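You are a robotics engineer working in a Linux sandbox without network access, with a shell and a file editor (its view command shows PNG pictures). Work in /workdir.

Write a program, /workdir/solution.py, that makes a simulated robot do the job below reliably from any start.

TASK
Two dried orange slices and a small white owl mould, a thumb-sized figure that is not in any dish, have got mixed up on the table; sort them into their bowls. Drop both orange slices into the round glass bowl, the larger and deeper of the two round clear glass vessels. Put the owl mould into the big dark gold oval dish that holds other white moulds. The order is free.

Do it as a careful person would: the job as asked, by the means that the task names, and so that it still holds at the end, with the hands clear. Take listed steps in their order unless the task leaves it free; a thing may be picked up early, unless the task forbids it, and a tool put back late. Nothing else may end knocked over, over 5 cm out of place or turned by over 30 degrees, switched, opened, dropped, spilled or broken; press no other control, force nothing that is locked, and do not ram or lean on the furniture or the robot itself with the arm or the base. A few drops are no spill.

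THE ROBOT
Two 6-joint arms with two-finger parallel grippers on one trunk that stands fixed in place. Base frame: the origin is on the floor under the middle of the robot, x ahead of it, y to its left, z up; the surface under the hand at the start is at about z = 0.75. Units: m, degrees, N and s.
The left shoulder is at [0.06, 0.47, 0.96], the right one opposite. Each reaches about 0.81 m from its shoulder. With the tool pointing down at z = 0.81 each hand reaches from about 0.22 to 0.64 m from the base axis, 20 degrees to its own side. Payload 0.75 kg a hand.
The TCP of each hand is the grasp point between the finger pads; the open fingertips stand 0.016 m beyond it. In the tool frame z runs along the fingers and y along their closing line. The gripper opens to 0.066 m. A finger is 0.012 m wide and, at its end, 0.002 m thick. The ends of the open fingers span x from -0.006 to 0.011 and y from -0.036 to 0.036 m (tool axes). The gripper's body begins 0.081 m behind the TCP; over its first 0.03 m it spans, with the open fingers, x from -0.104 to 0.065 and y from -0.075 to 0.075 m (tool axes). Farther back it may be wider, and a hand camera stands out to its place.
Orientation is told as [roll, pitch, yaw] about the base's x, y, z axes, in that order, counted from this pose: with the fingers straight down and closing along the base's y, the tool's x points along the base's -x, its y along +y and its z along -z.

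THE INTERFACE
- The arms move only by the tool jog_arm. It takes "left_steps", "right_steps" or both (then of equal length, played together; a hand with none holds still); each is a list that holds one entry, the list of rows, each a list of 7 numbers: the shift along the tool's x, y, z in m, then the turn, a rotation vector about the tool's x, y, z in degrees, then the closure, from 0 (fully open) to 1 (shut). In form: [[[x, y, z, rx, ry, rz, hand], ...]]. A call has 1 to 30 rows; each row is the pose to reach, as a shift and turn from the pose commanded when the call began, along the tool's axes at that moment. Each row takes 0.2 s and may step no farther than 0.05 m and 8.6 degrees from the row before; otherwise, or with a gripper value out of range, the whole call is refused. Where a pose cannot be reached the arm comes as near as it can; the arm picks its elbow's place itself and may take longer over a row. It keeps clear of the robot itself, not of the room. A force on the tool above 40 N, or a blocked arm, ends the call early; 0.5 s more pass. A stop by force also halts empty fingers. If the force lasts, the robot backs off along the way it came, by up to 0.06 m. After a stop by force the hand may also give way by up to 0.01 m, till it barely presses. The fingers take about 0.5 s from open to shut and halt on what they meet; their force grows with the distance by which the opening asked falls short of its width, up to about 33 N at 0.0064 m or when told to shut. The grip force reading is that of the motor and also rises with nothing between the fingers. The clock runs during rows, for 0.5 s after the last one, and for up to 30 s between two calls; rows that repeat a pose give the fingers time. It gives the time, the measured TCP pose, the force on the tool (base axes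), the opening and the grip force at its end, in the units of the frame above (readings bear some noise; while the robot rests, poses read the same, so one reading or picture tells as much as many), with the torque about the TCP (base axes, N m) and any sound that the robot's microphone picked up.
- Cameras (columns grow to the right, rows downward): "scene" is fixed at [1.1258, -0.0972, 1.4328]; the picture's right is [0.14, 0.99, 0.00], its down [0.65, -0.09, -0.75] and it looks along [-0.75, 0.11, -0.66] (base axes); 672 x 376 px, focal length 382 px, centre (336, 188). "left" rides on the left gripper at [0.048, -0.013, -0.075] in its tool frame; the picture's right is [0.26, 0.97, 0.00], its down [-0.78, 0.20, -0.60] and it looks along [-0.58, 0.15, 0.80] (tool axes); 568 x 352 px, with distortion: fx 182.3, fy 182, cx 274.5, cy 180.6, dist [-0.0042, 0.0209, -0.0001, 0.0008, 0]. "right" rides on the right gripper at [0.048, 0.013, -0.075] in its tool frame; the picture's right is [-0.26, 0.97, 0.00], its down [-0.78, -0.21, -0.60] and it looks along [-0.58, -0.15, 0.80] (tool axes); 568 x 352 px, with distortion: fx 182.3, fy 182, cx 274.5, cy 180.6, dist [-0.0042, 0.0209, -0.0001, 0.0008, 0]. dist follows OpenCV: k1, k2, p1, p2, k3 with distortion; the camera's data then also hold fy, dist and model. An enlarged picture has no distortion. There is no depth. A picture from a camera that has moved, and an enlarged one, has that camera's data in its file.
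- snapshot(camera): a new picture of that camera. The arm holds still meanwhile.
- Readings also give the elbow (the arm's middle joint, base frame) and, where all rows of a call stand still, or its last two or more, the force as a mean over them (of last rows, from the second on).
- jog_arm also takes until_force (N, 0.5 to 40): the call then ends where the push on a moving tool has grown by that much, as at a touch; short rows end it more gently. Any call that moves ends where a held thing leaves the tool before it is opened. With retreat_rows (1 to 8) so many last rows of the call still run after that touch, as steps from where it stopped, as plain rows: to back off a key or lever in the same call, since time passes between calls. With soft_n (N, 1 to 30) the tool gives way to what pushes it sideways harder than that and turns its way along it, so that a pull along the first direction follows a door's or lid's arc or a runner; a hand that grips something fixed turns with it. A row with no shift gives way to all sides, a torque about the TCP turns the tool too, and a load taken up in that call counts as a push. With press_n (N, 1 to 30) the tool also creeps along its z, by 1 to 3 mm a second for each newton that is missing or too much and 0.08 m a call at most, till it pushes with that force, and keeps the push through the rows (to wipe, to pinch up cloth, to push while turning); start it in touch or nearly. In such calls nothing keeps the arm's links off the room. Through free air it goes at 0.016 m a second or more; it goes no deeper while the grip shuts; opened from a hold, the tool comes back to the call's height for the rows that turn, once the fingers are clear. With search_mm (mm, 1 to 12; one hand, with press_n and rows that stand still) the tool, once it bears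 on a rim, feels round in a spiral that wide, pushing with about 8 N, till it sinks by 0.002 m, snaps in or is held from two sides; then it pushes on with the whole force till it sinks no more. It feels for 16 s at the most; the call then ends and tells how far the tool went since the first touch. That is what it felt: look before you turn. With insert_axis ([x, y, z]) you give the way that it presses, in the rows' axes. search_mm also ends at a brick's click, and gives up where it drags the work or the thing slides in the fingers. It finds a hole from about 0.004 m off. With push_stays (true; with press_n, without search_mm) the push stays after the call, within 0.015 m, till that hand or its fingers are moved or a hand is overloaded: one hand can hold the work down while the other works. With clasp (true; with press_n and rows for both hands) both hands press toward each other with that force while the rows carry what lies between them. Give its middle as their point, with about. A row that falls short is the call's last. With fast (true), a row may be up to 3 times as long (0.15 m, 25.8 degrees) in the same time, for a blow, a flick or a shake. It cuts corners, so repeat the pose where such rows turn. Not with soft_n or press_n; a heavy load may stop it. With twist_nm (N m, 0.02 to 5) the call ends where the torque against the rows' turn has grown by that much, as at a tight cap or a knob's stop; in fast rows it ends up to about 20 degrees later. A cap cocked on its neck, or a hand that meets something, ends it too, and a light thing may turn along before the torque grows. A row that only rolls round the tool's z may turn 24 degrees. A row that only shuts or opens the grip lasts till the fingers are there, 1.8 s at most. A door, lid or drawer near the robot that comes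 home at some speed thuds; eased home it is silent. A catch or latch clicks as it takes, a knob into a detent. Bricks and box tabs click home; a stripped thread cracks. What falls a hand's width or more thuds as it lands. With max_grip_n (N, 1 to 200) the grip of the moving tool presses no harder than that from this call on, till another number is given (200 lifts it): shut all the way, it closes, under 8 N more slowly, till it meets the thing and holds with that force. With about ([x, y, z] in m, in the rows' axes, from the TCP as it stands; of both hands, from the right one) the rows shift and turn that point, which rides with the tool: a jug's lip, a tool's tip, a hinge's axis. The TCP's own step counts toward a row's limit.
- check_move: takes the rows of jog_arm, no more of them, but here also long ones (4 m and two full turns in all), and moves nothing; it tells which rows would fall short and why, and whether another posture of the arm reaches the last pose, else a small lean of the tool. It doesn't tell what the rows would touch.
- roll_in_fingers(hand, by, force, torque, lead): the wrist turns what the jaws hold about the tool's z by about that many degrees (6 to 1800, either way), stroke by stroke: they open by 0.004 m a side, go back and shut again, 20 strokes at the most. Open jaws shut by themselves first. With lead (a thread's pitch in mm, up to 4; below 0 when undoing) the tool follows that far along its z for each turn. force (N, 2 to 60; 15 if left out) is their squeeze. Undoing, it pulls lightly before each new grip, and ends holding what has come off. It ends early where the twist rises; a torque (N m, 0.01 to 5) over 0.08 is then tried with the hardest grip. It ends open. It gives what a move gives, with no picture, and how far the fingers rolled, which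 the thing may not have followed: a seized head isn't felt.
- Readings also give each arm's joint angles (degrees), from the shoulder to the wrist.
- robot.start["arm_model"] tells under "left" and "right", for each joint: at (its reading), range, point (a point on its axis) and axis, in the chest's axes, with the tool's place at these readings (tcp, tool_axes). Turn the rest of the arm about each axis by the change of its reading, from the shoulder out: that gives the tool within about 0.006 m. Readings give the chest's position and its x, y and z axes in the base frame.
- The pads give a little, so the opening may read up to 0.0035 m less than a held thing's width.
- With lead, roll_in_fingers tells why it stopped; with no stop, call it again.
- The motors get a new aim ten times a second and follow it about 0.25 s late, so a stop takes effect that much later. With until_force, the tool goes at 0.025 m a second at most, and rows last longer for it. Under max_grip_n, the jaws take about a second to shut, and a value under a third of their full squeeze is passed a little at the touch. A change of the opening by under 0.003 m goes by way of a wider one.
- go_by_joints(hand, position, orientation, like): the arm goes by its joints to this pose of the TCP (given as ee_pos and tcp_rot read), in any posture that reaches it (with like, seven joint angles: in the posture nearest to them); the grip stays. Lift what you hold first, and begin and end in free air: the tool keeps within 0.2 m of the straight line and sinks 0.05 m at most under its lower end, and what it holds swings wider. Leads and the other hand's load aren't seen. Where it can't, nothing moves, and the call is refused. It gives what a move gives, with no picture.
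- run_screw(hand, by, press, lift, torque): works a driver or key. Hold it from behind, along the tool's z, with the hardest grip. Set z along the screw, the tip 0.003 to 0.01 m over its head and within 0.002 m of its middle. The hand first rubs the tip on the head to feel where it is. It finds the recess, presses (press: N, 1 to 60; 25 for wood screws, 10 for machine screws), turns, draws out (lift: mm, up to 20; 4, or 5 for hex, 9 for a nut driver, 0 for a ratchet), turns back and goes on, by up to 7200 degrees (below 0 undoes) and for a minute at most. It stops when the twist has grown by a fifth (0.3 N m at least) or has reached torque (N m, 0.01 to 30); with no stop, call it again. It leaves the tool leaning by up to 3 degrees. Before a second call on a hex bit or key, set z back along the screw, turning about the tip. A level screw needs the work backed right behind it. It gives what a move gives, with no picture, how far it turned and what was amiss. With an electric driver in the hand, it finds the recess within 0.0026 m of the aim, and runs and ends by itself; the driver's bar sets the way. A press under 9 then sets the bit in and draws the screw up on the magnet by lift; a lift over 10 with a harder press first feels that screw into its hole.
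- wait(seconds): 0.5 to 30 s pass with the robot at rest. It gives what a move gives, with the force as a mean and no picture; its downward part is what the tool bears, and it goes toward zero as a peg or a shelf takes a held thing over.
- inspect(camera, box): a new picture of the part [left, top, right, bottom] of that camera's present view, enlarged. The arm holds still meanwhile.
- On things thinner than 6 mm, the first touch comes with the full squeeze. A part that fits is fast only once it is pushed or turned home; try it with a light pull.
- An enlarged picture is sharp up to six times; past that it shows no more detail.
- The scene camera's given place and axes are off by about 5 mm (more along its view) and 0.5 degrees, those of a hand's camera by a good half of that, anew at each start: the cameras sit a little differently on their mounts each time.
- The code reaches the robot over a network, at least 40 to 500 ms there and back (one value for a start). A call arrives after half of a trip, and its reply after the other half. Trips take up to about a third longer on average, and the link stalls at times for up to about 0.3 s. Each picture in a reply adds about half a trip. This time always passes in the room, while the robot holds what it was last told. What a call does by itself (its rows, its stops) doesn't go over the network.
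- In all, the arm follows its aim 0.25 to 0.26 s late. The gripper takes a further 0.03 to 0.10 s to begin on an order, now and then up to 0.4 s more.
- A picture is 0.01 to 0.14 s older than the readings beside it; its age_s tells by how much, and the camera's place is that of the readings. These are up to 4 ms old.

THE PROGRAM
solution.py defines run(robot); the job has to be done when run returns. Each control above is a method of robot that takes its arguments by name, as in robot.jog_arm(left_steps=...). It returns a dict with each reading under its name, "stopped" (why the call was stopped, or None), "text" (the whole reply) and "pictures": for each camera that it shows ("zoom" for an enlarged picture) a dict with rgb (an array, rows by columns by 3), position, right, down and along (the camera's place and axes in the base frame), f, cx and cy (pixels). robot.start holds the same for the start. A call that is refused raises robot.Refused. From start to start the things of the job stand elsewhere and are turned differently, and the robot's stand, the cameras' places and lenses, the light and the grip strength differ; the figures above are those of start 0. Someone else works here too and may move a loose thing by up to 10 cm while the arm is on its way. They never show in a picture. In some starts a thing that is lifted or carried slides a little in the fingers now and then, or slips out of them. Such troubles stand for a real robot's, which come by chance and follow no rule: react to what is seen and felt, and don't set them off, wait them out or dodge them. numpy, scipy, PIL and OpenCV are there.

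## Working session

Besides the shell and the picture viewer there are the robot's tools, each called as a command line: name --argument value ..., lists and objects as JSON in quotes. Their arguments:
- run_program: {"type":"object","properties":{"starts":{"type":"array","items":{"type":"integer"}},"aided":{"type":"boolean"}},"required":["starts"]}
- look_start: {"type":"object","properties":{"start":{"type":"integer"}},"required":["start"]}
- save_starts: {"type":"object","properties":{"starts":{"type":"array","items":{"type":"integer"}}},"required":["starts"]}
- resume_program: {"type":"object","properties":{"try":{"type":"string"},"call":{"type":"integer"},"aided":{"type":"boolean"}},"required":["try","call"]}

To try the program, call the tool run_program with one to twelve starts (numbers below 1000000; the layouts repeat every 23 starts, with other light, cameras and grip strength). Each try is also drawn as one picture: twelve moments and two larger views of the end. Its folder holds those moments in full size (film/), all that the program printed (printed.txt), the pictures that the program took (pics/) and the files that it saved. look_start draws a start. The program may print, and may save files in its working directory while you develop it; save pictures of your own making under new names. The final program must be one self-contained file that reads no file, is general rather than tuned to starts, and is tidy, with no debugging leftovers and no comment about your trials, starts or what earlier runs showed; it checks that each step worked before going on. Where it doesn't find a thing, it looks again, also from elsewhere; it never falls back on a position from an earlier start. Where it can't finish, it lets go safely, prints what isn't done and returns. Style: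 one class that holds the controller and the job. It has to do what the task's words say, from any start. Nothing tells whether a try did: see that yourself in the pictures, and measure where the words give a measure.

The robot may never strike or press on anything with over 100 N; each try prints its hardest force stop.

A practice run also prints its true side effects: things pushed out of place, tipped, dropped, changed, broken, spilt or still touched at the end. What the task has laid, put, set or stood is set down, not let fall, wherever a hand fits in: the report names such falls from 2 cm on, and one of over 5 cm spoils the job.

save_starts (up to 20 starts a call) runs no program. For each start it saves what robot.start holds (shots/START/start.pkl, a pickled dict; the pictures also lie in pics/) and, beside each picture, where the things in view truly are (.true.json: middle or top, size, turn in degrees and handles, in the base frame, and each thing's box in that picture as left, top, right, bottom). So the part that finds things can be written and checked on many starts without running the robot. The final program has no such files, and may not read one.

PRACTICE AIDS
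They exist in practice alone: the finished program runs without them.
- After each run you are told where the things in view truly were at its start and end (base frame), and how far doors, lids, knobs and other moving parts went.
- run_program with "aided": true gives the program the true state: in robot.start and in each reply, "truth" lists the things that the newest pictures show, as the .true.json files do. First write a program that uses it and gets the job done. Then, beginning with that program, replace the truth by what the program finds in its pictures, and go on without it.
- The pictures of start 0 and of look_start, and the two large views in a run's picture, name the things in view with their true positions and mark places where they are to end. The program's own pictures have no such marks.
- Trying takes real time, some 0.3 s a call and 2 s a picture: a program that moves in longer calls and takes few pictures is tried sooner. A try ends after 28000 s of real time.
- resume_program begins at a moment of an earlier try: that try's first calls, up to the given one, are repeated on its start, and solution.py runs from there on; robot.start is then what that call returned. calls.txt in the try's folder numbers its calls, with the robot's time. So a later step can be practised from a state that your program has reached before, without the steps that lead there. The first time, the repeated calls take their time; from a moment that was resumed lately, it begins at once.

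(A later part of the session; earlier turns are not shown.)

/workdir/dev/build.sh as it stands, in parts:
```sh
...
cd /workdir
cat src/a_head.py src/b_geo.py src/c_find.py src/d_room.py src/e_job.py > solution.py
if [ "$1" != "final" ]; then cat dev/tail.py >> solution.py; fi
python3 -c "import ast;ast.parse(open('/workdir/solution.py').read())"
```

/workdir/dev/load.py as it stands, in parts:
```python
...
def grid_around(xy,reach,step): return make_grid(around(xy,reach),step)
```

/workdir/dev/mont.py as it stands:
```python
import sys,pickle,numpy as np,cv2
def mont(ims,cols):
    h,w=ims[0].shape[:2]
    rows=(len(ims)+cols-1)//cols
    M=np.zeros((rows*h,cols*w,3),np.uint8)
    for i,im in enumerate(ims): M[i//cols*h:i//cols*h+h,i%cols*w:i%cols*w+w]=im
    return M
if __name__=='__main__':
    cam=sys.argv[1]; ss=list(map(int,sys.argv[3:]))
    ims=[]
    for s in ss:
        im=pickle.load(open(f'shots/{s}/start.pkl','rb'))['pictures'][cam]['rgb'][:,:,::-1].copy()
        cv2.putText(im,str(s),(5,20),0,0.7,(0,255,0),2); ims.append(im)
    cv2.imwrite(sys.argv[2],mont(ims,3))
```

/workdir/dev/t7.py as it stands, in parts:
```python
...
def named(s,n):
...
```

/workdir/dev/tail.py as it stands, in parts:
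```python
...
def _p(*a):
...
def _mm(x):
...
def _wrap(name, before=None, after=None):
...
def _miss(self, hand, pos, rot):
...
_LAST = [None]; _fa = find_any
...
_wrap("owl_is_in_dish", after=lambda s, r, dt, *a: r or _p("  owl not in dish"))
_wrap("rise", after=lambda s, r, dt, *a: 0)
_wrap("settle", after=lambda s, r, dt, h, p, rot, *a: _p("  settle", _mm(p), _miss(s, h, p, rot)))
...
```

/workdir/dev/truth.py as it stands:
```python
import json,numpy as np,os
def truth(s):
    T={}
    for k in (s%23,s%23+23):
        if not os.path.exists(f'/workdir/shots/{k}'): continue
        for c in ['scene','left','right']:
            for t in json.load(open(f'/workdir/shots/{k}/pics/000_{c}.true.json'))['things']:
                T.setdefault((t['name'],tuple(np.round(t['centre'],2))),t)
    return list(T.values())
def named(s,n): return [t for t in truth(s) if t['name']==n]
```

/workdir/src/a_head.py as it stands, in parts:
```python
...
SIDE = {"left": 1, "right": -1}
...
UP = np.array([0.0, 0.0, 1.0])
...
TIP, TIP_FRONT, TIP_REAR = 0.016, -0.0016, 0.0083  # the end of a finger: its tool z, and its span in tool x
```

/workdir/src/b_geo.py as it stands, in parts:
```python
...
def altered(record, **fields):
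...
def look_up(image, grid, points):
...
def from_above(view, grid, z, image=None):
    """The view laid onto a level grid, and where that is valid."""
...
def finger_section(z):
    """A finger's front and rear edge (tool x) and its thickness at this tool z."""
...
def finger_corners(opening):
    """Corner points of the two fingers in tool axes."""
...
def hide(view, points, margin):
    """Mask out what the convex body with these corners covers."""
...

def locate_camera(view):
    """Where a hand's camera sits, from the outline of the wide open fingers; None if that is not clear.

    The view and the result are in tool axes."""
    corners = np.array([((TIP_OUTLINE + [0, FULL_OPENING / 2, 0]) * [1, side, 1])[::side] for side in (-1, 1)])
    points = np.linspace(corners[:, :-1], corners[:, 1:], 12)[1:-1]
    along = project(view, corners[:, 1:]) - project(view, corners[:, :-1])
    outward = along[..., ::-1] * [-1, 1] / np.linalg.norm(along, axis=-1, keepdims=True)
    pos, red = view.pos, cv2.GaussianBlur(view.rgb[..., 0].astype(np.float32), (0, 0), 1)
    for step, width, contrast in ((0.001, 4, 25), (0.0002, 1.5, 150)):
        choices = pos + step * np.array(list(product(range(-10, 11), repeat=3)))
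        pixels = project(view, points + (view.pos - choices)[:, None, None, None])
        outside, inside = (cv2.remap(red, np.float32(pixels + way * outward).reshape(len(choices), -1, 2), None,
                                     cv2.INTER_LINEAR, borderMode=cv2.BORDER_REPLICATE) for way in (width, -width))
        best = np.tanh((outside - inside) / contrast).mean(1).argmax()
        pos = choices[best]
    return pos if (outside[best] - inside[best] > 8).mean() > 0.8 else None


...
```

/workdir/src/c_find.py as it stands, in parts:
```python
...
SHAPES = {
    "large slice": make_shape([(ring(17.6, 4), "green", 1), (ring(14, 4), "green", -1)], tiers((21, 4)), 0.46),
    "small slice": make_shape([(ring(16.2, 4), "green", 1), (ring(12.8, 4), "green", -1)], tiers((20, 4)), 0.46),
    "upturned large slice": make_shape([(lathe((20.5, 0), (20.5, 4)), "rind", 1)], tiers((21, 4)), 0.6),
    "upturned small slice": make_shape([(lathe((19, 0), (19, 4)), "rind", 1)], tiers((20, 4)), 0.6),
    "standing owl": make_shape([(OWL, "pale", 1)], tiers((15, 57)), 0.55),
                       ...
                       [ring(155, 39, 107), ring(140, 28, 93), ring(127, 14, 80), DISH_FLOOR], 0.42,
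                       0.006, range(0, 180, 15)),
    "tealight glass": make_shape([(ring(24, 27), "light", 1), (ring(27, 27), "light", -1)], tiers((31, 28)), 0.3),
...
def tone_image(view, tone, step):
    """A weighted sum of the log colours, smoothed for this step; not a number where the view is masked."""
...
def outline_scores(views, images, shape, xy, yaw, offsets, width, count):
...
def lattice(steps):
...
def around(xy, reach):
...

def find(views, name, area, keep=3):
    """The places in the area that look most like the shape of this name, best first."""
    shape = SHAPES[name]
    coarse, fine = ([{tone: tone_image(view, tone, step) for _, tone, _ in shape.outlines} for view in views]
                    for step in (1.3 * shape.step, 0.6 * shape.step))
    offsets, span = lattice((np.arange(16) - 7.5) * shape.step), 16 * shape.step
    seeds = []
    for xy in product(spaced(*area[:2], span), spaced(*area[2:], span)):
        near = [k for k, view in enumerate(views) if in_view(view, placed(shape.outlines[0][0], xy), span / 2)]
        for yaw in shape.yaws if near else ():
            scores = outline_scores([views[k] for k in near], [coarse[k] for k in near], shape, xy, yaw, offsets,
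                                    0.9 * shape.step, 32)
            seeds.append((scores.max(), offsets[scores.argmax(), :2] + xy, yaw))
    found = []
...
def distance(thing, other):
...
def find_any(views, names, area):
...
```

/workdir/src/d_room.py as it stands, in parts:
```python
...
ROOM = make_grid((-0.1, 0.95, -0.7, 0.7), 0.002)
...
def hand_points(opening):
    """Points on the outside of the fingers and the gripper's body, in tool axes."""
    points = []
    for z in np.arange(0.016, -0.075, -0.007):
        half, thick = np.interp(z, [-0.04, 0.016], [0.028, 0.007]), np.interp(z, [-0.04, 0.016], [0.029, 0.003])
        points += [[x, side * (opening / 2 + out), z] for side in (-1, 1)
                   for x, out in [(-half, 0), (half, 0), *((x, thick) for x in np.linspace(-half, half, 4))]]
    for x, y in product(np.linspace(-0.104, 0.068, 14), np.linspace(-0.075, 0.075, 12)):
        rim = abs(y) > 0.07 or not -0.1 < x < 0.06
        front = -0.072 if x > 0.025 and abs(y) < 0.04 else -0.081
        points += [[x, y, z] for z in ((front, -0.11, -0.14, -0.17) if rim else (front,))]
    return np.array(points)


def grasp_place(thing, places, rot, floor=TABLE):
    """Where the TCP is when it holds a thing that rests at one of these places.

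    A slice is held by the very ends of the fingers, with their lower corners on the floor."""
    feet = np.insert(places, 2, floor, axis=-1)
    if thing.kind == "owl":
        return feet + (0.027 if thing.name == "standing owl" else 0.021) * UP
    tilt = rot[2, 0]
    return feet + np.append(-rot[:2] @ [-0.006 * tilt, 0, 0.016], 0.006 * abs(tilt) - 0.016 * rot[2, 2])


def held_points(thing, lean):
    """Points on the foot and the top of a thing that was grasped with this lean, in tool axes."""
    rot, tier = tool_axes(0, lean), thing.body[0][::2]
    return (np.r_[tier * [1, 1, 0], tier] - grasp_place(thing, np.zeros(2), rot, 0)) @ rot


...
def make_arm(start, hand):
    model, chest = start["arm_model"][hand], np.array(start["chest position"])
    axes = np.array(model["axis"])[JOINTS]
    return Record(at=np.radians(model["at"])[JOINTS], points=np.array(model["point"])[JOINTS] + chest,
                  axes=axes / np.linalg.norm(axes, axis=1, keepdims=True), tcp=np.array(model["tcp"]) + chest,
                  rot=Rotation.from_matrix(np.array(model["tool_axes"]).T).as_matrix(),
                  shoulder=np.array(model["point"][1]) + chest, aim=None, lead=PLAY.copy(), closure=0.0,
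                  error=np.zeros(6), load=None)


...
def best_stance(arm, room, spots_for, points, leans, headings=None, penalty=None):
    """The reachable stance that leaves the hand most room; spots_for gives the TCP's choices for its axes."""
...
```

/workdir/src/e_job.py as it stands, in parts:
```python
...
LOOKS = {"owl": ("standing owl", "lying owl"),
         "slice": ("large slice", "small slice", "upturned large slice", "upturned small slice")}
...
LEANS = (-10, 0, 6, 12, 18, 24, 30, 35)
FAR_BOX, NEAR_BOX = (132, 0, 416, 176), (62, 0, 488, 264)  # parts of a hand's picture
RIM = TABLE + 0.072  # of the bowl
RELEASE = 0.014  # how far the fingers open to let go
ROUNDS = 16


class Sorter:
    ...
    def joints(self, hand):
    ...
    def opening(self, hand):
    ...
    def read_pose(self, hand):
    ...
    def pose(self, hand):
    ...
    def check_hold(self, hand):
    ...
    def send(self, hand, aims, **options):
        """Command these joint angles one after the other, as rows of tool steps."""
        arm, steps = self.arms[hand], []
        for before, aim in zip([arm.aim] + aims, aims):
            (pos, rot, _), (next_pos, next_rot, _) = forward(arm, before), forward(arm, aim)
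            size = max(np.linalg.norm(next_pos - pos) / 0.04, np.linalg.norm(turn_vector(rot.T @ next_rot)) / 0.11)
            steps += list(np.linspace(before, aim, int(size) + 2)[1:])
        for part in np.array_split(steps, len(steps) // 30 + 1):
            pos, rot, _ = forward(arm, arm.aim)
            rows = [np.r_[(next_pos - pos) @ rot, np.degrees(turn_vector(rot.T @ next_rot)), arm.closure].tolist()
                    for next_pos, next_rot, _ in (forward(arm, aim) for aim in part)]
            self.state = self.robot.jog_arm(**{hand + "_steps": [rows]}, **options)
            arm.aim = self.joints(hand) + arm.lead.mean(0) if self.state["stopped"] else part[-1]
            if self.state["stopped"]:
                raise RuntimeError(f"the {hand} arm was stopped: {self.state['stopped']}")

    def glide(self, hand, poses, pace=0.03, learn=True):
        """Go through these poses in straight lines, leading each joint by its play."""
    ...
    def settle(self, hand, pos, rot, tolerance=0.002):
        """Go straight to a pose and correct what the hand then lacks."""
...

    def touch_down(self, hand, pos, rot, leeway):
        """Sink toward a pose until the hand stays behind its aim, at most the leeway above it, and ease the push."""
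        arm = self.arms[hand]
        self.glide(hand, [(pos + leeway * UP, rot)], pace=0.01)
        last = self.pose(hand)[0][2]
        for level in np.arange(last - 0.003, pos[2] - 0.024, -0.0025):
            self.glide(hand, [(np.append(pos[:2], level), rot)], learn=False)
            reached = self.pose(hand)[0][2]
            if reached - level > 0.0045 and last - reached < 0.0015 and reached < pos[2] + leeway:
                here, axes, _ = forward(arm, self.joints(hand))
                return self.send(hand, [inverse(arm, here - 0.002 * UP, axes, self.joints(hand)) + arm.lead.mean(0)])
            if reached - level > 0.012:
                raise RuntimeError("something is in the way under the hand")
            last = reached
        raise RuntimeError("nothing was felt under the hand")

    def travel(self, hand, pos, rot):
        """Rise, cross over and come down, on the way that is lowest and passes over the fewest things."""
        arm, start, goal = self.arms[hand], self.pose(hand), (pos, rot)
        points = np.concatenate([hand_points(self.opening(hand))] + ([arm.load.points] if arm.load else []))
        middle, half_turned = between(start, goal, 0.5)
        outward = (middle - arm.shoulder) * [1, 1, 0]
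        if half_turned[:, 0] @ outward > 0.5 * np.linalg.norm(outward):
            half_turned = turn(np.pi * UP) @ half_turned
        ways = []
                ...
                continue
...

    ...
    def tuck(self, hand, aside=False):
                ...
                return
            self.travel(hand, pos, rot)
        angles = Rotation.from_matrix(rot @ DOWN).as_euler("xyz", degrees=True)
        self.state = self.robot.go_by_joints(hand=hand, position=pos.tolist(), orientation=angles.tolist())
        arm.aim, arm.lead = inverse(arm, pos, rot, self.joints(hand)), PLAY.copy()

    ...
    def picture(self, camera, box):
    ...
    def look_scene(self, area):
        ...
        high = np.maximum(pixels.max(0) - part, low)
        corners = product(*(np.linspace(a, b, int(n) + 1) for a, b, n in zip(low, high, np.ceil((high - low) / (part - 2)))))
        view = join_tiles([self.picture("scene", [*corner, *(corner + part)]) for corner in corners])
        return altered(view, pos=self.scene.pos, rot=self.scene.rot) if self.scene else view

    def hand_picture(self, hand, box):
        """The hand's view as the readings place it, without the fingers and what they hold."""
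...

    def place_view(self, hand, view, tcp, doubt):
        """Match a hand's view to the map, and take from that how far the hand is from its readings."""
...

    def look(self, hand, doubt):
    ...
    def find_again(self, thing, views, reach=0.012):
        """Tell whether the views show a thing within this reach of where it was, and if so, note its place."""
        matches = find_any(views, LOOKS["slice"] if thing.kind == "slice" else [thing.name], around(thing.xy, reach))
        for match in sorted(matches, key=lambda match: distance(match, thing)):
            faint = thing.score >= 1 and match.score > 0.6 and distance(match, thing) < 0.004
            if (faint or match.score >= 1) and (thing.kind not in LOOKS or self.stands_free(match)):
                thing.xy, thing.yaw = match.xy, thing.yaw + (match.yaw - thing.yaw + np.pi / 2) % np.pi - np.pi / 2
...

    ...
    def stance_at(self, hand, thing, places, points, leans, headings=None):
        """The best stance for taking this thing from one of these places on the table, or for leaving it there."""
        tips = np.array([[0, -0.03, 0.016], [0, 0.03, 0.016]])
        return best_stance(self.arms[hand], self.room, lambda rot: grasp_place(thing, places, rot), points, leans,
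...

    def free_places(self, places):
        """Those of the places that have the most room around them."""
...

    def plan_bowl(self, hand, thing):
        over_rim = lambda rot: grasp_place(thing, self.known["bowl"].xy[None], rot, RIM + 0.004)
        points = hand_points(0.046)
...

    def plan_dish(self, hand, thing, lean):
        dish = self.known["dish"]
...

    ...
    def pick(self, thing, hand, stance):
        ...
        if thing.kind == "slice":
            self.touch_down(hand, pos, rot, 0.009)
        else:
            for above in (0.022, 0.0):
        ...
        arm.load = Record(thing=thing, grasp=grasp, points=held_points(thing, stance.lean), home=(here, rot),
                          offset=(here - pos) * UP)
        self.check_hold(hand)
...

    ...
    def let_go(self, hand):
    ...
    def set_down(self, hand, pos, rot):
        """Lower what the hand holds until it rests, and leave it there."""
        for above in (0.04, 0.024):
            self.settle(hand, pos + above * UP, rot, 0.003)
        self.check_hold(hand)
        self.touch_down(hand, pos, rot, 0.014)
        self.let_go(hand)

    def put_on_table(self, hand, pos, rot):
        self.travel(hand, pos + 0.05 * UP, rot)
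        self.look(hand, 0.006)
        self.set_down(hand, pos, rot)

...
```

```bash
cd /workdir && cat > dev/d6.py <<'E'
exec(open('/workdir/dev/d3.py').read().split('with Pool')[0])
sh=SHAPES['dish']
for i,(v,T) in enumerate(cases):
    F=find([v],'dish',around(T['centre'][:2],0.12),3)
    im=[{'red':tone_image(v,'red',0.0036)}]
    off=lattice(np.arange(-8,8.1,2)/1000)
    sc=np.array([outline_scores([v],im,sh,T['centre'][:2],np.radians(T['yaw']+d),off,0.0033,80) for d in (-4,-2,0,2,4)])/sh.sure
    print(i,'found',((F[0].xy-T['centre'][:2])*1000).round(),round((np.degrees(F[0].yaw)-T['yaw']+90)%180-90),round(F[0].score,2),'near truth',round(sc.max(),2))
E
python3 dev/d6.py
```

```text
0 found [-2. -2.] 0 1.73 near truth 1.71
1 found [1. 2.] 0 1.41 near truth 1.39
2 found [-2.  0.] 0 1.77 near truth 1.77
3 found [1. 0.] 0 1.77 near truth 1.76
4 found [-3. -3.] 0 1.27 near truth 1.25
5 found [-6.  0.] 0 1.75 near truth 1.72
6 found [-3.  3.] 0 1.67 near truth 1.64
7 found [0. 2.] -3 1.61 near truth 1.63
8 found [-2.  5.] 2 1.68 near truth 1.68
9 found [0. 0.] 1 1.67 near truth 1.68
10 found [-1. -3.] -1 1.63 near truth 1.62
11 found [ 1. -3.] 1 1.58 near truth 1.58
12 found [ -9. -19.] -7 1.09 near truth 1.09
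13 found [ -9. -25.] -6 0.98 near truth 1.08
14 found [-8. -6.] 2 1.43 near truth 1.42
15 found [-7. -2.] 1 1.2 near truth 1.2
16 found [-8. -6.] 2 1.42 near truth 1.41
17 found [3. 3.] 0 1.27 near truth 1.27
18 found [0. 0.] -1 1.43 near truth 1.39
19 found [-3.  5.] 2 1.31 near truth 1.24
```

```bash
cd /workdir && cat > dev/b1.py <<'E'
exec(open('/workdir/dev/load.py').read())
ims=[]
for s in (1,7,8):
    V=[v for v in pickle.load(open(f'/workdir/runs/013_start{s}/views.pkl','rb')) if v['hand']=='scene']
    W=[v['view'] for v in V if v['view'].rgb.shape==V[0]['view'].rgb.shape or abs(v['view'].rgb.shape[1]-V[0]['view'].rgb.shape[1])<5]
    xy=named(s,'round glass bowl')[0]['centre'][:2]; row=[]
    for v in W[1:]:
        v=altered(v,pos=W[1].pos,rot=W[1].rot)
        row.append(from_above(v,grid_around(xy,0.05,0.0005),TABLE+0.01)[0][:,:,::-1])
    row=(row+[row[0]*0]*5)[:5]; ims+=row
cv2.imwrite('/workdir/dev/a.png',mont(ims,5))
E
python3 dev/b1.py
```

```text
(no output)
```

View /workdir/dev/a.png

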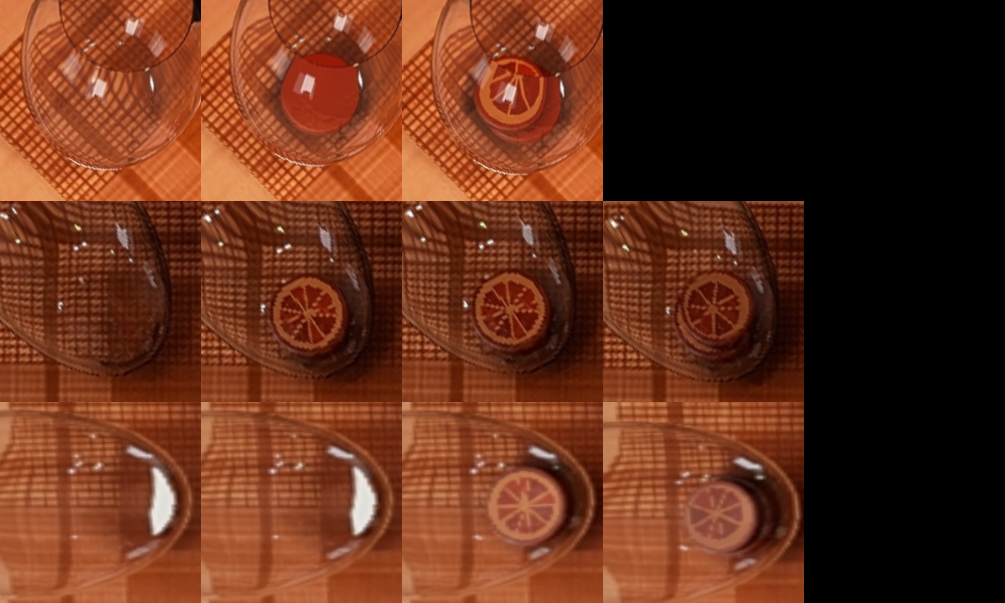

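```bash
cd /workdir && cp -r src dev/src_v2 && python3 - <<'E'
def sub(fn, pairs):
    s=open(fn).read()
    for a,b in pairs:
        assert s.count(a)==1,(fn,a[:60],s.count(a))
        s=s.replace(a,b)
    open(fn,'w').write(s)
def between(fn,a,b):
    s=open(fn).read(); return s[s.index(a):s.index(b)]

sub('src/b_geo.py',[("> 8).mean() > 0.8 else","> 8).mean() > 0.75 else")])

sub('src/c_find.py',[
("0.006, range(0, 180, 15)),","0.006, range(0, 180, 10)),"),
('''def find(views, name, area, keep=3):
    """The places in the area that look most like the shape of this name, best first."""
    shape = SHAPES[name]
    coarse, fine = ([{tone: tone_image(view, tone, step) for _, tone, _ in shape.outlines} for view in views]
                    for step in (1.3 * shape.step, 0.6 * shape.step))
''','''def tone_images(views, shape, steps):
    return [{tone: tone_image(view, tone, steps * shape.step) for _, tone, _ in shape.outlines} for view in views]


def score_in_place(views, thing):
    shape = SHAPES[thing.name]
    return outline_scores(views, tone_images(views, shape, 0.6), shape, thing.xy, thing.yaw, np.zeros((1, 3)),
                          0.55 * shape.step, 80)[0] / shape.sure


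def find(views, name, area, keep=3):
    """The places in the area that look most like the shape of this name, best first."""
    shape = SHAPES[name]
    coarse, fine = tone_images(views, shape, 1.3), tone_images(views, shape, 0.6)
''')])

sub('src/d_room.py',[
(between('src/d_room.py','    for z in np.arange(0.016, -0.075','    for x, y in product(np.linspace(-0.104'),
'''    for z in np.arange(TIP, -0.075, -0.007):
        front, rear, thick = finger_section(z)
        points += [[x, side * (opening / 2 + out), z] for side in (-1, 1)
                   for x, out in [(front, 0), (rear, 0), *((x, thick) for x in np.linspace(front, rear, 4))]]
'''),
("        front = -0.072 if","        face = -0.072 if"),
("((front, -0.11, -0.14, -0.17) if rim else (front,))","((face, -0.11, -0.14, -0.17) if rim else (face,))"),
(between('src/d_room.py','        return feet + (0.027 if','def held_points'),
'''        return feet + (0.027 if thing.name == "standing owl" else 0.021) * UP - 0.002 * rot[:, 0]
    bite = rot @ [(TIP_FRONT + TIP_REAR) / 2 - 0.0075 * rot[2, 0], 0, TIP]
    return feet - np.append(bite[:2], min(rot[2] @ [x, 0, TIP] for x in (TIP_FRONT, TIP_REAR)))


'''),
("error=np.zeros(6), load=None)","error=np.zeros(6), camera=None, load=None)"),
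])

sub('src/e_job.py',[
("FAR_BOX, NEAR_BOX = (132, 0, 416, 176), (62, 0, 488, 264)  # parts of a hand's picture",
 "FAR_BOX, NEAR_BOX, TIP_BOX = (132, 0, 416, 176), (62, 0, 488, 264), (190, 96, 360, 202)  # parts of a hand's picture"),
('''            arm.aim = self.joints(hand) + arm.lead.mean(0) if self.state["stopped"] else part[-1]
''','''            arm.aim = self.joints(hand) if self.state["stopped"] else part[-1]
'''),
(between('src/e_job.py','    def touch_down','    def travel'),
'''    def touch_down(self, hand, pos, rot, leeway):
        """Sink toward a pose until the hand stays behind its aim; above the pose, only a firm touch counts."""
        level = last = self.pose(hand)[0][2] - pos[2]
        while level > -0.012:
            level -= max(0.0015, level / 4)
            self.glide(hand, [(pos + level * UP, rot)], learn=False)
            reached = self.pose(hand)[0][2] - pos[2]
            if last - reached < 0.0008 and reached - level > (0.009 if reached > 0.0015 else 0.0025):
                if reached > leeway:
                    raise RuntimeError("something is in the way under the hand")
                return
            last = reached
        raise RuntimeError("nothing was felt under the hand")

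'''),
('''        points = np.concatenate([hand_points(self.opening(hand))] + ([arm.load.points] if arm.load else []))
''','''        points = hand_points(self.opening(hand))
        if arm.load:
            has_slid = self.opening(hand) < arm.load.width - 0.0015
            points = np.r_[points, arm.load.points + [0, 0, SLIDE * has_slid]]
'''),
("RELEASE = 0.014  # how far the fingers open to let go\n","RELEASE = 0.014  # how far the fingers open to let go\nSLIDE = 0.03  # how far a thing may slide down between the fingers and still be held\n"),
('''        corners = product(*(np.linspace(a, b, int(n) + 1) for a, b, n in zip(low, high, np.ceil((high - low) / (part - 2)))))
''','''        counts = np.ceil((high - low) / (part - 2)).astype(int) + 1
        corners = product(*map(np.linspace, low, high, counts))
'''),
(between('src/e_job.py','    def hand_picture','    def place_view'),
'''    def locate_camera(self, hand):
        view, (pos, rot) = self.picture(hand, TIP_BOX), self.read_pose(hand)
        self.arms[hand].camera = camera_place(altered(view, pos=(view.pos - pos) @ rot, rot=rot.T @ view.rot))

    def hand_picture(self, hand, box):
        """The hand's view as the readings place it, without the fingers and what they hold."""
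        view, (pos, rot), arm = self.picture(hand, box), self.read_pose(hand), self.arms[hand]
        if arm.camera is not None:
            view.pos = pos + rot @ arm.camera
        for part in finger_corners(self.opening(hand)) + ([arm.load.points] if arm.load else []):
            hide(view, pos + part @ rot.T, 0.04)
        return view

'''),
('''                self.travel(hand, pos, rot)
                pictures.append(''','''                self.travel(hand, pos, rot)
                if self.arms[hand].camera is None and self.arms[hand].closure == 0:
                    self.locate_camera(hand)
                pictures.append('''),
('''around(thing.xy, reach))
        for match in sorted(''','''around(thing.xy, reach))
        if thing.kind == "dish" and score_in_place(views, thing) > 0.75 * max([1] + [match.score for match in matches]):
            return True
        for match in sorted('''),
(between('src/e_job.py','        tips = np.array([[0, -0.03','    def free_places'),
'''        def penalty(spots, rot):
            tips = spots[:, None] + np.array([[0, -0.03, TIP], [0, 0.03, TIP]]) @ rot.T
            return look_up(self.litter, ROOM, tips).sum(1) + 5 * rot[2, 0] ** 2 * (thing.kind == "slice")

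        return best_stance(self.arms[hand], self.room, lambda rot: grasp_place(thing, places, rot), points, leans,
                           headings, penalty)

'''),
(between('src/e_job.py','        over_rim = lambda','    def plan_dish'),
'''        points, places = hand_points(0.046), self.known["bowl"].xy[None]
        return best_stance(self.arms[hand], self.room, lambda rot: grasp_place(thing, places, rot, RIM + 0.004),
                           points[points[:, 2] < -0.02], LEANS[1:])

'''),
('''            self.touch_down(hand, pos, rot, 0.009)
''','''            self.settle(hand, pos + 0.006 * UP, rot, 0.0012)
            self.touch_down(hand, pos, rot, 0.003)
'''),
('''                          offset=(here - pos) * UP)''','''                          offset=(here - pos) * UP, width=self.opening(hand))'''),
('''        for above in (0.04, 0.024):
            self.settle(hand, pos + above * UP, rot, 0.003)
        self.check_hold(hand)
        self.touch_down(hand, pos, rot, 0.014)
''','''        self.settle(hand, pos + (SLIDE + 0.008) * UP, rot, 0.003)
        self.check_hold(hand)
        self.touch_down(hand, pos, rot, SLIDE)
'''),
('''            self.let_go(hand)
            self.wanted["slice"] -= 1
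''','''            self.let_go(hand)
            matches = find_any([self.look(hand, 0.003)], LOOKS["slice"], around(bowl.xy, 0.012))
            if not any(match.score > 0.5 and distance(match, bowl) < 0.02 for match in matches):
                raise RuntimeError("the slice is not seen in the bowl")
            self.wanted["slice"] -= 1
'''),
])
sub('src/b_geo.py',[("def locate_camera(view):","def camera_place(view):")])
sub('dev/tail.py',[('_wrap("rise", after=lambda s, r, dt, *a: 0)','''_wrap("locate_camera", after=lambda s, r, dt, h: _p("  CAMERA", h, None if s.arms[h].camera is None else _mm(s.arms[h].camera) - [48, -13 * SIDE[h], -75]))
_wrap("drop_into_bowl", after=lambda s, r, dt, h: _p("  DROPPED", _LAST[0]))
_wrap("glide", after=lambda s, r, dt, h, poses, *a, **k: "learn" in k and _p("    sink", _miss(s, h, *poses[-1])))''')])
E
dev/build.sh && awk 'length>120{print FILENAME": "FNR}' src/*
```

```text
(no output)
```

run_program --starts '[4,2,8]'

```text
start 4: the program ran to its end; ended at 462 s after 263 calls; force stops 0; side effects: none; picture: runs/016_start4/film.png
truly, at the start (base frame, m): owl mould middle [0.221, 0.149, 0.779], turned -122.0 degrees; oval dish middle [0.567, 0.134, 0.77], turned -100.0 degrees; dried orange slice middle [0.292, 0.024, 0.753], turned 173.0 degrees; round glass bowl middle [0.276, -0.228, 0.787], turned -83.0 degrees; dried orange slice middle [0.23, -0.133, 0.753], turned -99.0 degrees; paper cup middle [0.392, 0.089, 0.796], turned 108.0 degrees; fragrance bottle cap middle [0.417, 0.154, 0.806], turned -98.0 degrees; taper candle middle [0.563, -0.103, 0.962], turned -90.0 degrees; fragrance bottle middle [0.417, 0.154, 0.78], turned -98.0 degrees; square glass middle [0.359, 0.0, 0.78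], turned -93.0 degrees; pipette middle [0.344, -0.088, 0.758], turned 33.0 degrees; long candle wick middle [0.432, -0.016, 0.757], turned -85.0 degrees; wooden wick holder middle [0.348, -0.065, 0.752], turned 38.0 degrees; place mat middle [0.327, -0.051, 0.751], turned -90.0 degrees; leaf mould middle [0.558, 0.065, 0.755], turned -50.0 degrees; candlestick middle [0.563, -0.103, 0.818], turned -60.0 degrees
truly, at the end (base frame, m): owl mould middle [0.538, 0.187, 0.779], turned -154.0 degrees; oval dish middle [0.567, 0.134, 0.77], turned -100.0 degrees; dried orange slice middle [0.283, -0.213, 0.761], turned -149.0 degrees; round glass bowl middle [0.275, -0.215, 0.787], turned -83.0 degrees; dried orange slice middle [0.279, -0.217, 0.757], turned -95.0 degrees; paper towel middle [0.271, 0.344, 0.751], its own corners [[0.162, 0.233, 0.754], [0.378, 0.231, 0.753], [0.38, 0.455, 0.757], [0.164, 0.458, 0.754]], 100% lying open; paper towel middle [0.281, 0.355, 0.75], its own corners [[0.221, 0.212, 0.75], [0.427, 0.302, 0.75], [0.341, 0.499, 0.752], [0.135, 0.409, 0.748]], 100% lying open; fragrance bottle cap middle [0.418, 0.166, 0.806], turned -98.0 degrees; pipette middle [0.344, -0.075, 0.758], turned 33.0 degrees; paper cup middle [0.392, 0.101, 0.796], turned 108.0 degrees; fragrance bottle middle [0.418, 0.166, 0.78], turned -98.0 degrees; tealight glass middle [0.403, -0.34, 0.764], turned -90.0 degrees; place mat middle [0.327, -0.037, 0.751], turned -91.0 degrees; wooden wick holder middle [0.349, -0.052, 0.752], turned 38.0 degrees; square glass middle [0.36, 0.013, 0.78], turned -93.0 degrees
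Looking again: the right arm was stopped: stopped in row 4 (right hand): the held thing left the tool; the commanded pose is now the measured one
Looking again: no hand can take the slice to its place
Looking again: no hand can take the slice to its place
Looking again: no hand can take the slice to its place
Not done: 1 slice not seen to go into the bowl.

start 2: the program ran to its end; ended at 231 s after 126 calls; force stops 0; side effects: none; picture: runs/016_start2/film.png
truly, at the start (base frame, m): owl mould middle [0.244, 0.052, 0.779], turned 97.0 degrees; oval dish middle [0.617, 0.084, 0.77], turned -100.0 degrees; dried orange slice middle [0.246, -0.074, 0.753], turned 67.0 degrees; round glass bowl middle [0.458, -0.274, 0.787], turned -1.0 degrees; dried orange slice middle [0.249, -0.145, 0.753], turned -19.0 degrees; fragrance bottle cap middle [0.467, 0.104, 0.806], turned -98.0 degrees; paper cup middle [0.442, 0.039, 0.796], turned 108.0 degrees; fragrance bottle middle [0.467, 0.104, 0.78], turned -98.0 degrees; taper candle middle [0.613, -0.153, 0.962], turned -90.0 degrees; square glass middle [0.41, -0.05, 0.78], turned -93.0 degrees; paper towel middle [0.321, 0.294, 0.751], its own corners [[0.212, 0.183, 0.754], [0.428, 0.181, 0.753], [0.43, 0.406, 0.757], [0.214, 0.408, 0.754]], 100% lying open; paper towel middle [0.331, 0.305, 0.75], its own corners [[0.271, 0.162, 0.75], [0.477, 0.252, 0.75], [0.391, 0.449, 0.752], [0.185, 0.359, 0.748]], 100% lying open; tealight glass middle [0.453, -0.39, 0.764], turned -90.0 degrees; long candle wick middle [0.482, -0.066, 0.757], turned -85.0 degrees; place mat middle [0.377, -0.101, 0.751], turned -90.0 degrees; pipette middle [0.394, -0.138, 0.758], turned 33.0 degrees
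truly, at the end (base frame, m): owl mould middle [0.601, 0.131, 0.779], turned -145.0 degrees; oval dish middle [0.617, 0.084, 0.77], turned -100.0 degrees; dried orange slice middle [0.455, -0.275, 0.757], turned 36.0 degrees; round glass bowl middle [0.457, -0.272, 0.787], turned -1.0 degrees; paper towel middle [0.321, 0.294, 0.751], its own corners [[0.212, 0.183, 0.754], [0.428, 0.181, 0.753], [0.43, 0.406, 0.757], [0.214, 0.408, 0.754]], 100% lying open; paper towel middle [0.331, 0.305, 0.75], its own corners [[0.271, 0.162, 0.75], [0.477, 0.252, 0.75], [0.391, 0.449, 0.752], [0.185, 0.359, 0.748]], 100% lying open; pipette middle [0.394, -0.135, 0.758], turned 33.0 degrees; place mat middle [0.377, -0.098, 0.751], turned -90.0 degrees; wooden wick holder middle [0.398, -0.112, 0.752], turned 38.0 degrees; fragrance bottle cap middle [0.467, 0.106, 0.806], turned -98.0 degrees; square glass middle [0.409, -0.047, 0.78], turned -93.0 degrees; paper cup middle [0.442, 0.041, 0.796], turned 108.0 degrees

start 8: the program ran to its end; ended at 571 s after 259 calls; force stops 0; side effects: none; picture: runs/016_start8/film.png
truly, at the start (base frame, m): owl mould middle [0.517, 0.24, 0.778], turned -58.0 degrees; oval dish middle [0.717, 0.184, 0.77], turned -100.0 degrees; dried orange slice middle [0.457, 0.184, 0.753], turned 27.0 degrees; round glass bowl middle [0.408, -0.156, 0.787], turned 78.0 degrees; dried orange slice middle [0.359, -0.049, 0.753], turned 170.0 degrees; pipette middle [0.494, -0.038, 0.758], turned 33.0 degrees; place mat middle [0.477, -0.001, 0.751], turned -90.0 degrees; wooden wick holder middle [0.498, -0.015, 0.752], turned 38.0 degrees; square glass middle [0.51, 0.05, 0.78], turned -93.0 degrees; tealight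 glass middle [0.553, -0.29, 0.764], turned -90.0 degrees; paper cup middle [0.542, 0.139, 0.796], turned 108.0 degrees; taper candle middle [0.713, -0.053, 0.962], turned -90.0 degrees; long candle wick middle [0.582, 0.034, 0.757], turned -85.0 degrees; fragrance bottle cap middle [0.567, 0.204, 0.806], turned -98.0 degrees; fragrance bottle middle [0.567, 0.204, 0.78], turned -98.0 degrees; paper towel middle [0.421, 0.394, 0.751], its own corners [[0.312, 0.283, 0.754], [0.528, 0.281, 0.753], [0.53, 0.505, 0.757], [0.314, 0.508, 0.754]], 100% lying open
truly, at the end (base frame, m): owl mould middle [0.701, 0.216, 0.779], turned -23.0 degrees; oval dish middle [0.717, 0.184, 0.77], turned -100.0 degrees; dried orange slice middle [0.409, -0.157, 0.757], turned 126.0 degrees; round glass bowl middle [0.413, -0.154, 0.787], turned 78.0 degrees; dried orange slice middle [0.412, -0.154, 0.761], turned 104.0 degrees; paper towel middle [0.421, 0.394, 0.751], its own corners [[0.312, 0.283, 0.754], [0.528, 0.281, 0.753], [0.53, 0.505, 0.757], [0.314, 0.508, 0.754]], 100% lying open
```

```bash
cd /workdir && cat > dev/lg.sh <<'E'
#!/bin/bash
for r in "$@"; do echo "== $r"; grep "PLAN\|touch\|grip\|!!\|MOVED\|CAMERA\|DROPPED" /workdir/runs/$r/dev_log.txt | sed 's/ cpu.*//; s/  */ /g' | cut -c1-170; done
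E
chmod +x dev/lg.sh; dev/lg.sh 016_start4 016_start2 016_start8
```

```text
== 016_start4
[ 13 10.5] CAMERA left [-2.9 1.5 5.5]
[ 22 25.7] CAMERA right [-2.6 -1.6 0.4]
[ 29 37.3] PLAN standing_owl(221,143 y0 s1.57) left pos[223. 142.9 778. ] lean0 gap12 cost1.6 head-3 -> pos[541.2 187. 778. ] lean0 gap12 cost1.6 head-31
[ 38 82.4] grip 0.015 w29.3 f14.3
[ 59 108.7] touch [541.2 187. 775.2] miss[-0.3 -2.3 -0.2] rot[-0.2 0.1 -0.2] F[ 7.7 -6.1 10.8] w28.6
[ 60 111.3] grip 0.0426 w42.9 f0.0
[ 72 119.6] PLAN small_slice(230,-134 y0 s1.60) right pos[ 234. -131.9 767. ] lean-10 gap3 cost7.3 head33 -> pos[ 276.9 -226.3 843. ] lean0 gap22 cost0.3 head48
[ 90 147.3] touch [ 231. -130.9 767. ] miss[ 0.5 0.5 -4.5] rot[ 0.3 -0.1 -0. ] F[-1.9 -1.1 18.8] w53.7
[ 91 150.5] grip 0.028 w34.6 f7.2
[ 98 163.1] !! glide RuntimeError('the right arm was stopped: stopped in row 4 (right hand): the held thing left the tool; the commanded pose is now the measured one') [0
[ 98 163.1] !! settle RuntimeError('the right arm was stopped: stopped in row 4 (right hand): the held thing left the tool; the commanded pose is now the measured one') [
[ 98 163.1] !! drop_into_bowl RuntimeError('the right arm was stopped: stopped in row 4 (right hand): the held thing left the tool; the commanded pose is now the measured
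[ 99 164.8] grip 0.0418 w41.8 f0.0
[127 205.1] PLAN large_slice(290,26 y0 s1.94) right pos[291. 26.4 768.4] lean12 gap16 cost1.4 head-3 -> pos[ 275.3 -220.2 843. ] lean0 gap22 cost0.3 head49
[144 243.8] touch [291. 25.9 768.4] miss[ 1.1 0.6 -1.3] rot[ 0.3 -0.1 0.3] F[-2.2 -6.1 8.5] w54.1
[145 247.1] grip 0.028 w36.6 f3.0
[157 263.9] grip 0.0482 w48.4 f0.0
[159 266.2] DROPPED large_slice(283,-218 y0 s1.60)
[188 312.9] !! plan RuntimeError('no hand can take the slice to its place') [0.0429, 0.0484]
[213 362.5] !! plan RuntimeError('no hand can take the slice to its place') [0.0429, 0.0484]
[238 412.7] !! plan RuntimeError('no hand can take the slice to its place') [0.0429, 0.0484]
== 016_start2
[ 8 11.0] CAMERA left [-0.6 -0.5 -5.5]
[ 17 26.3] CAMERA right [-1.9 1. 5.2]
[ 24 38.0] PLAN standing_owl(244,50 y0 s1.54) left pos[242.4 49.5 778.6] lean18 gap22 cost1.0 head-149 -> pos[601.1 133. 778.6] lean18 gap16 cost1.6 head-32
[ 33 84.0] grip 0.015 w28.9 f14.3
[ 55 114.8] touch [601.1 133. 775.8] miss[ 2.3 -2.7 2. ] rot[-0.9 -0.6 -0.1] F[ 5.7 -4. 11.4] w28.9
[ 56 116.6] grip 0.0429 w42.7 f0.0
[ 63 125.2] PLAN large_slice(246,-74 y0 s1.64) right pos[248.1 -70.5 767. ] lean-10 gap12 cost1.6 head57 -> pos[ 460.3 -273.4 843. ] lean0 gap22 cost0.3 head26
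[ 77 148.4] touch [248.6 -70.5 767. ] miss[ 0.5 0.1 -1.1] rot[-0.1 -0.1 -0.3] F[ 6.1 5.2 14.5] w54.3
[ 78 152.4] grip 0.028 w38.8 f2.0
[ 86 167.9] grip 0.0489 w49.2 f0.0
[ 88 170.3] DROPPED large_slice(456,-277 y0 s1.59)
[ 94 175.8] PLAN small_slice(248,-144 y0 s1.59) right pos[ 252.8 -143.4 767. ] lean-10 gap16 cost1.1 head7 -> pos[ 459.1 -272.7 843. ] lean0 gap22 cost0.3 head26
[108 199.6] touch [ 253.3 -142.9 767. ] miss[ 1.4 0.7 -0.9] rot[ 0.1 -0.1 0. ] F[ 0.4 0.6 16.1] w54.0
[109 205.1] grip 0.028 w36.8 f2.7
[118 222.3] grip 0.0451 w45.4 f0.1
[120 224.7] DROPPED large_slice(460,-272 y0 s1.45)
== 016_start8
[ 10 13.8] CAMERA left [-2.3 0.6 1.1]
[ 19 32.6] CAMERA right [-0.9 -0.6 -4.1]
[ 26 47.0] PLAN standing_owl(517,243 y0 s1.47) left pos[517.6 241.8 779.1] lean35 gap22 cost1.6 head-49 -> pos[703.1 226.7 779.1] lean35 gap9 cost4.1 head-12
[ 36 96.2] grip 0.015 w29.2 f14.1
[ 57 127.9] touch [703.1 226.7 780.4] miss[ 0.6 -0.1 -1.7] rot[-0.3 -0.1 0.1] F[-8.9 4.9 6.9] w29.2
[ 58 129.9] grip 0.0432 w43.0 f0.2
[ 83 183.2] PLAN large_slice(458,188 y0 s1.81) left relay pos[459.2 186.7 768.4] lean12 gap16 cost1.1 head-35 -> pos[433.1 2.5 768.4] lean12 gap22 cost1.3 head1
[ 87 208.2] spot large_slice(409,186 y0 s1.81) MOVED large_slice(409,186 y0 s1.34) large_slice(540,161 y0 s0.86) upturned_small_slice(571,102 y0 s0.75)
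[ 88 212.2] PLAN large_slice(409,186 y0 s1.81) left relay pos[408.8 183.6 767.8] lean6 gap22 cost0.6 head-84 -> pos[411.7 18.9 767.8] lean6 gap22 cost0.9 head7
[104 238.8] touch [408.8 183.6 767.8] miss[1.4 0.1 0. ] rot[ 0. -0.2 0. ] F[ 3.9 -0.7 14. ] w54.2
[105 242.4] grip 0.028 w37.3 f2.6
[122 272.4] touch [411.7 18.9 767.7] miss[ 1.5 -1. -0.8] rot[-0.3 -0.1 0. ] F[-16.7 22.4 5.9] w34.8
[123 274.4] grip 0.048799999999999996 w48.7 f0.1
[148 325.9] PLAN large_slice(414,18 y0 s1.93) right pos[415.3 19.3 768.4] lean12 gap22 cost1.0 head31 -> pos[ 413.6 -147. 843. ] lean0 gap22 cost0.3 head42
[162 366.1] touch [415.3 19.3 768.4] miss[-0.4 0.6 -0.3] rot[-0.2 0.1 -0. ] F[ -6.5 -10.6 5.7] w54.1
[163 369.4] grip 0.028 w34.3 f4.1
[166 376.6] spot bowl(410,-156 y0 s1.70) MOVED bowl(410,-156 y0 s1.79)
[170 383.2] spot bowl(398,-155 y0 s1.70) MOVED bowl(398,-155 y0 s1.11)
[172 386.8] spot bowl(410,-151 y0 s1.70) MOVED bowl(410,-151 y0 s2.05) bowl(381,-160 y0 s0.43)
[179 400.1] grip 0.0482 w48.3 f0.1
[181 402.7] DROPPED large_slice(407,-153 y0 s1.60)
[205 451.7] PLAN small_slice(363,-46 y0 s1.63) right pos[361.6 -40.9 767. ] lean-10 gap22 cost0.7 head107 -> pos[ 413.6 -147. 843. ] lean0 gap22 cost0.3 head42
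[224 497.4] touch [361.6 -40.4 767. ] miss[ 0.3 0.4 -0.9] rot[ 0.3 -0.3 0. ] F[ -6.8 -12.5 7.7] w54.5
[225 501.2] grip 0.028 w32.3 f3.9
[233 519.3] grip 0.0458 w45.8 f0.1
[235 522.0] DROPPED small_slice(410,-151 y0 s1.25)
```

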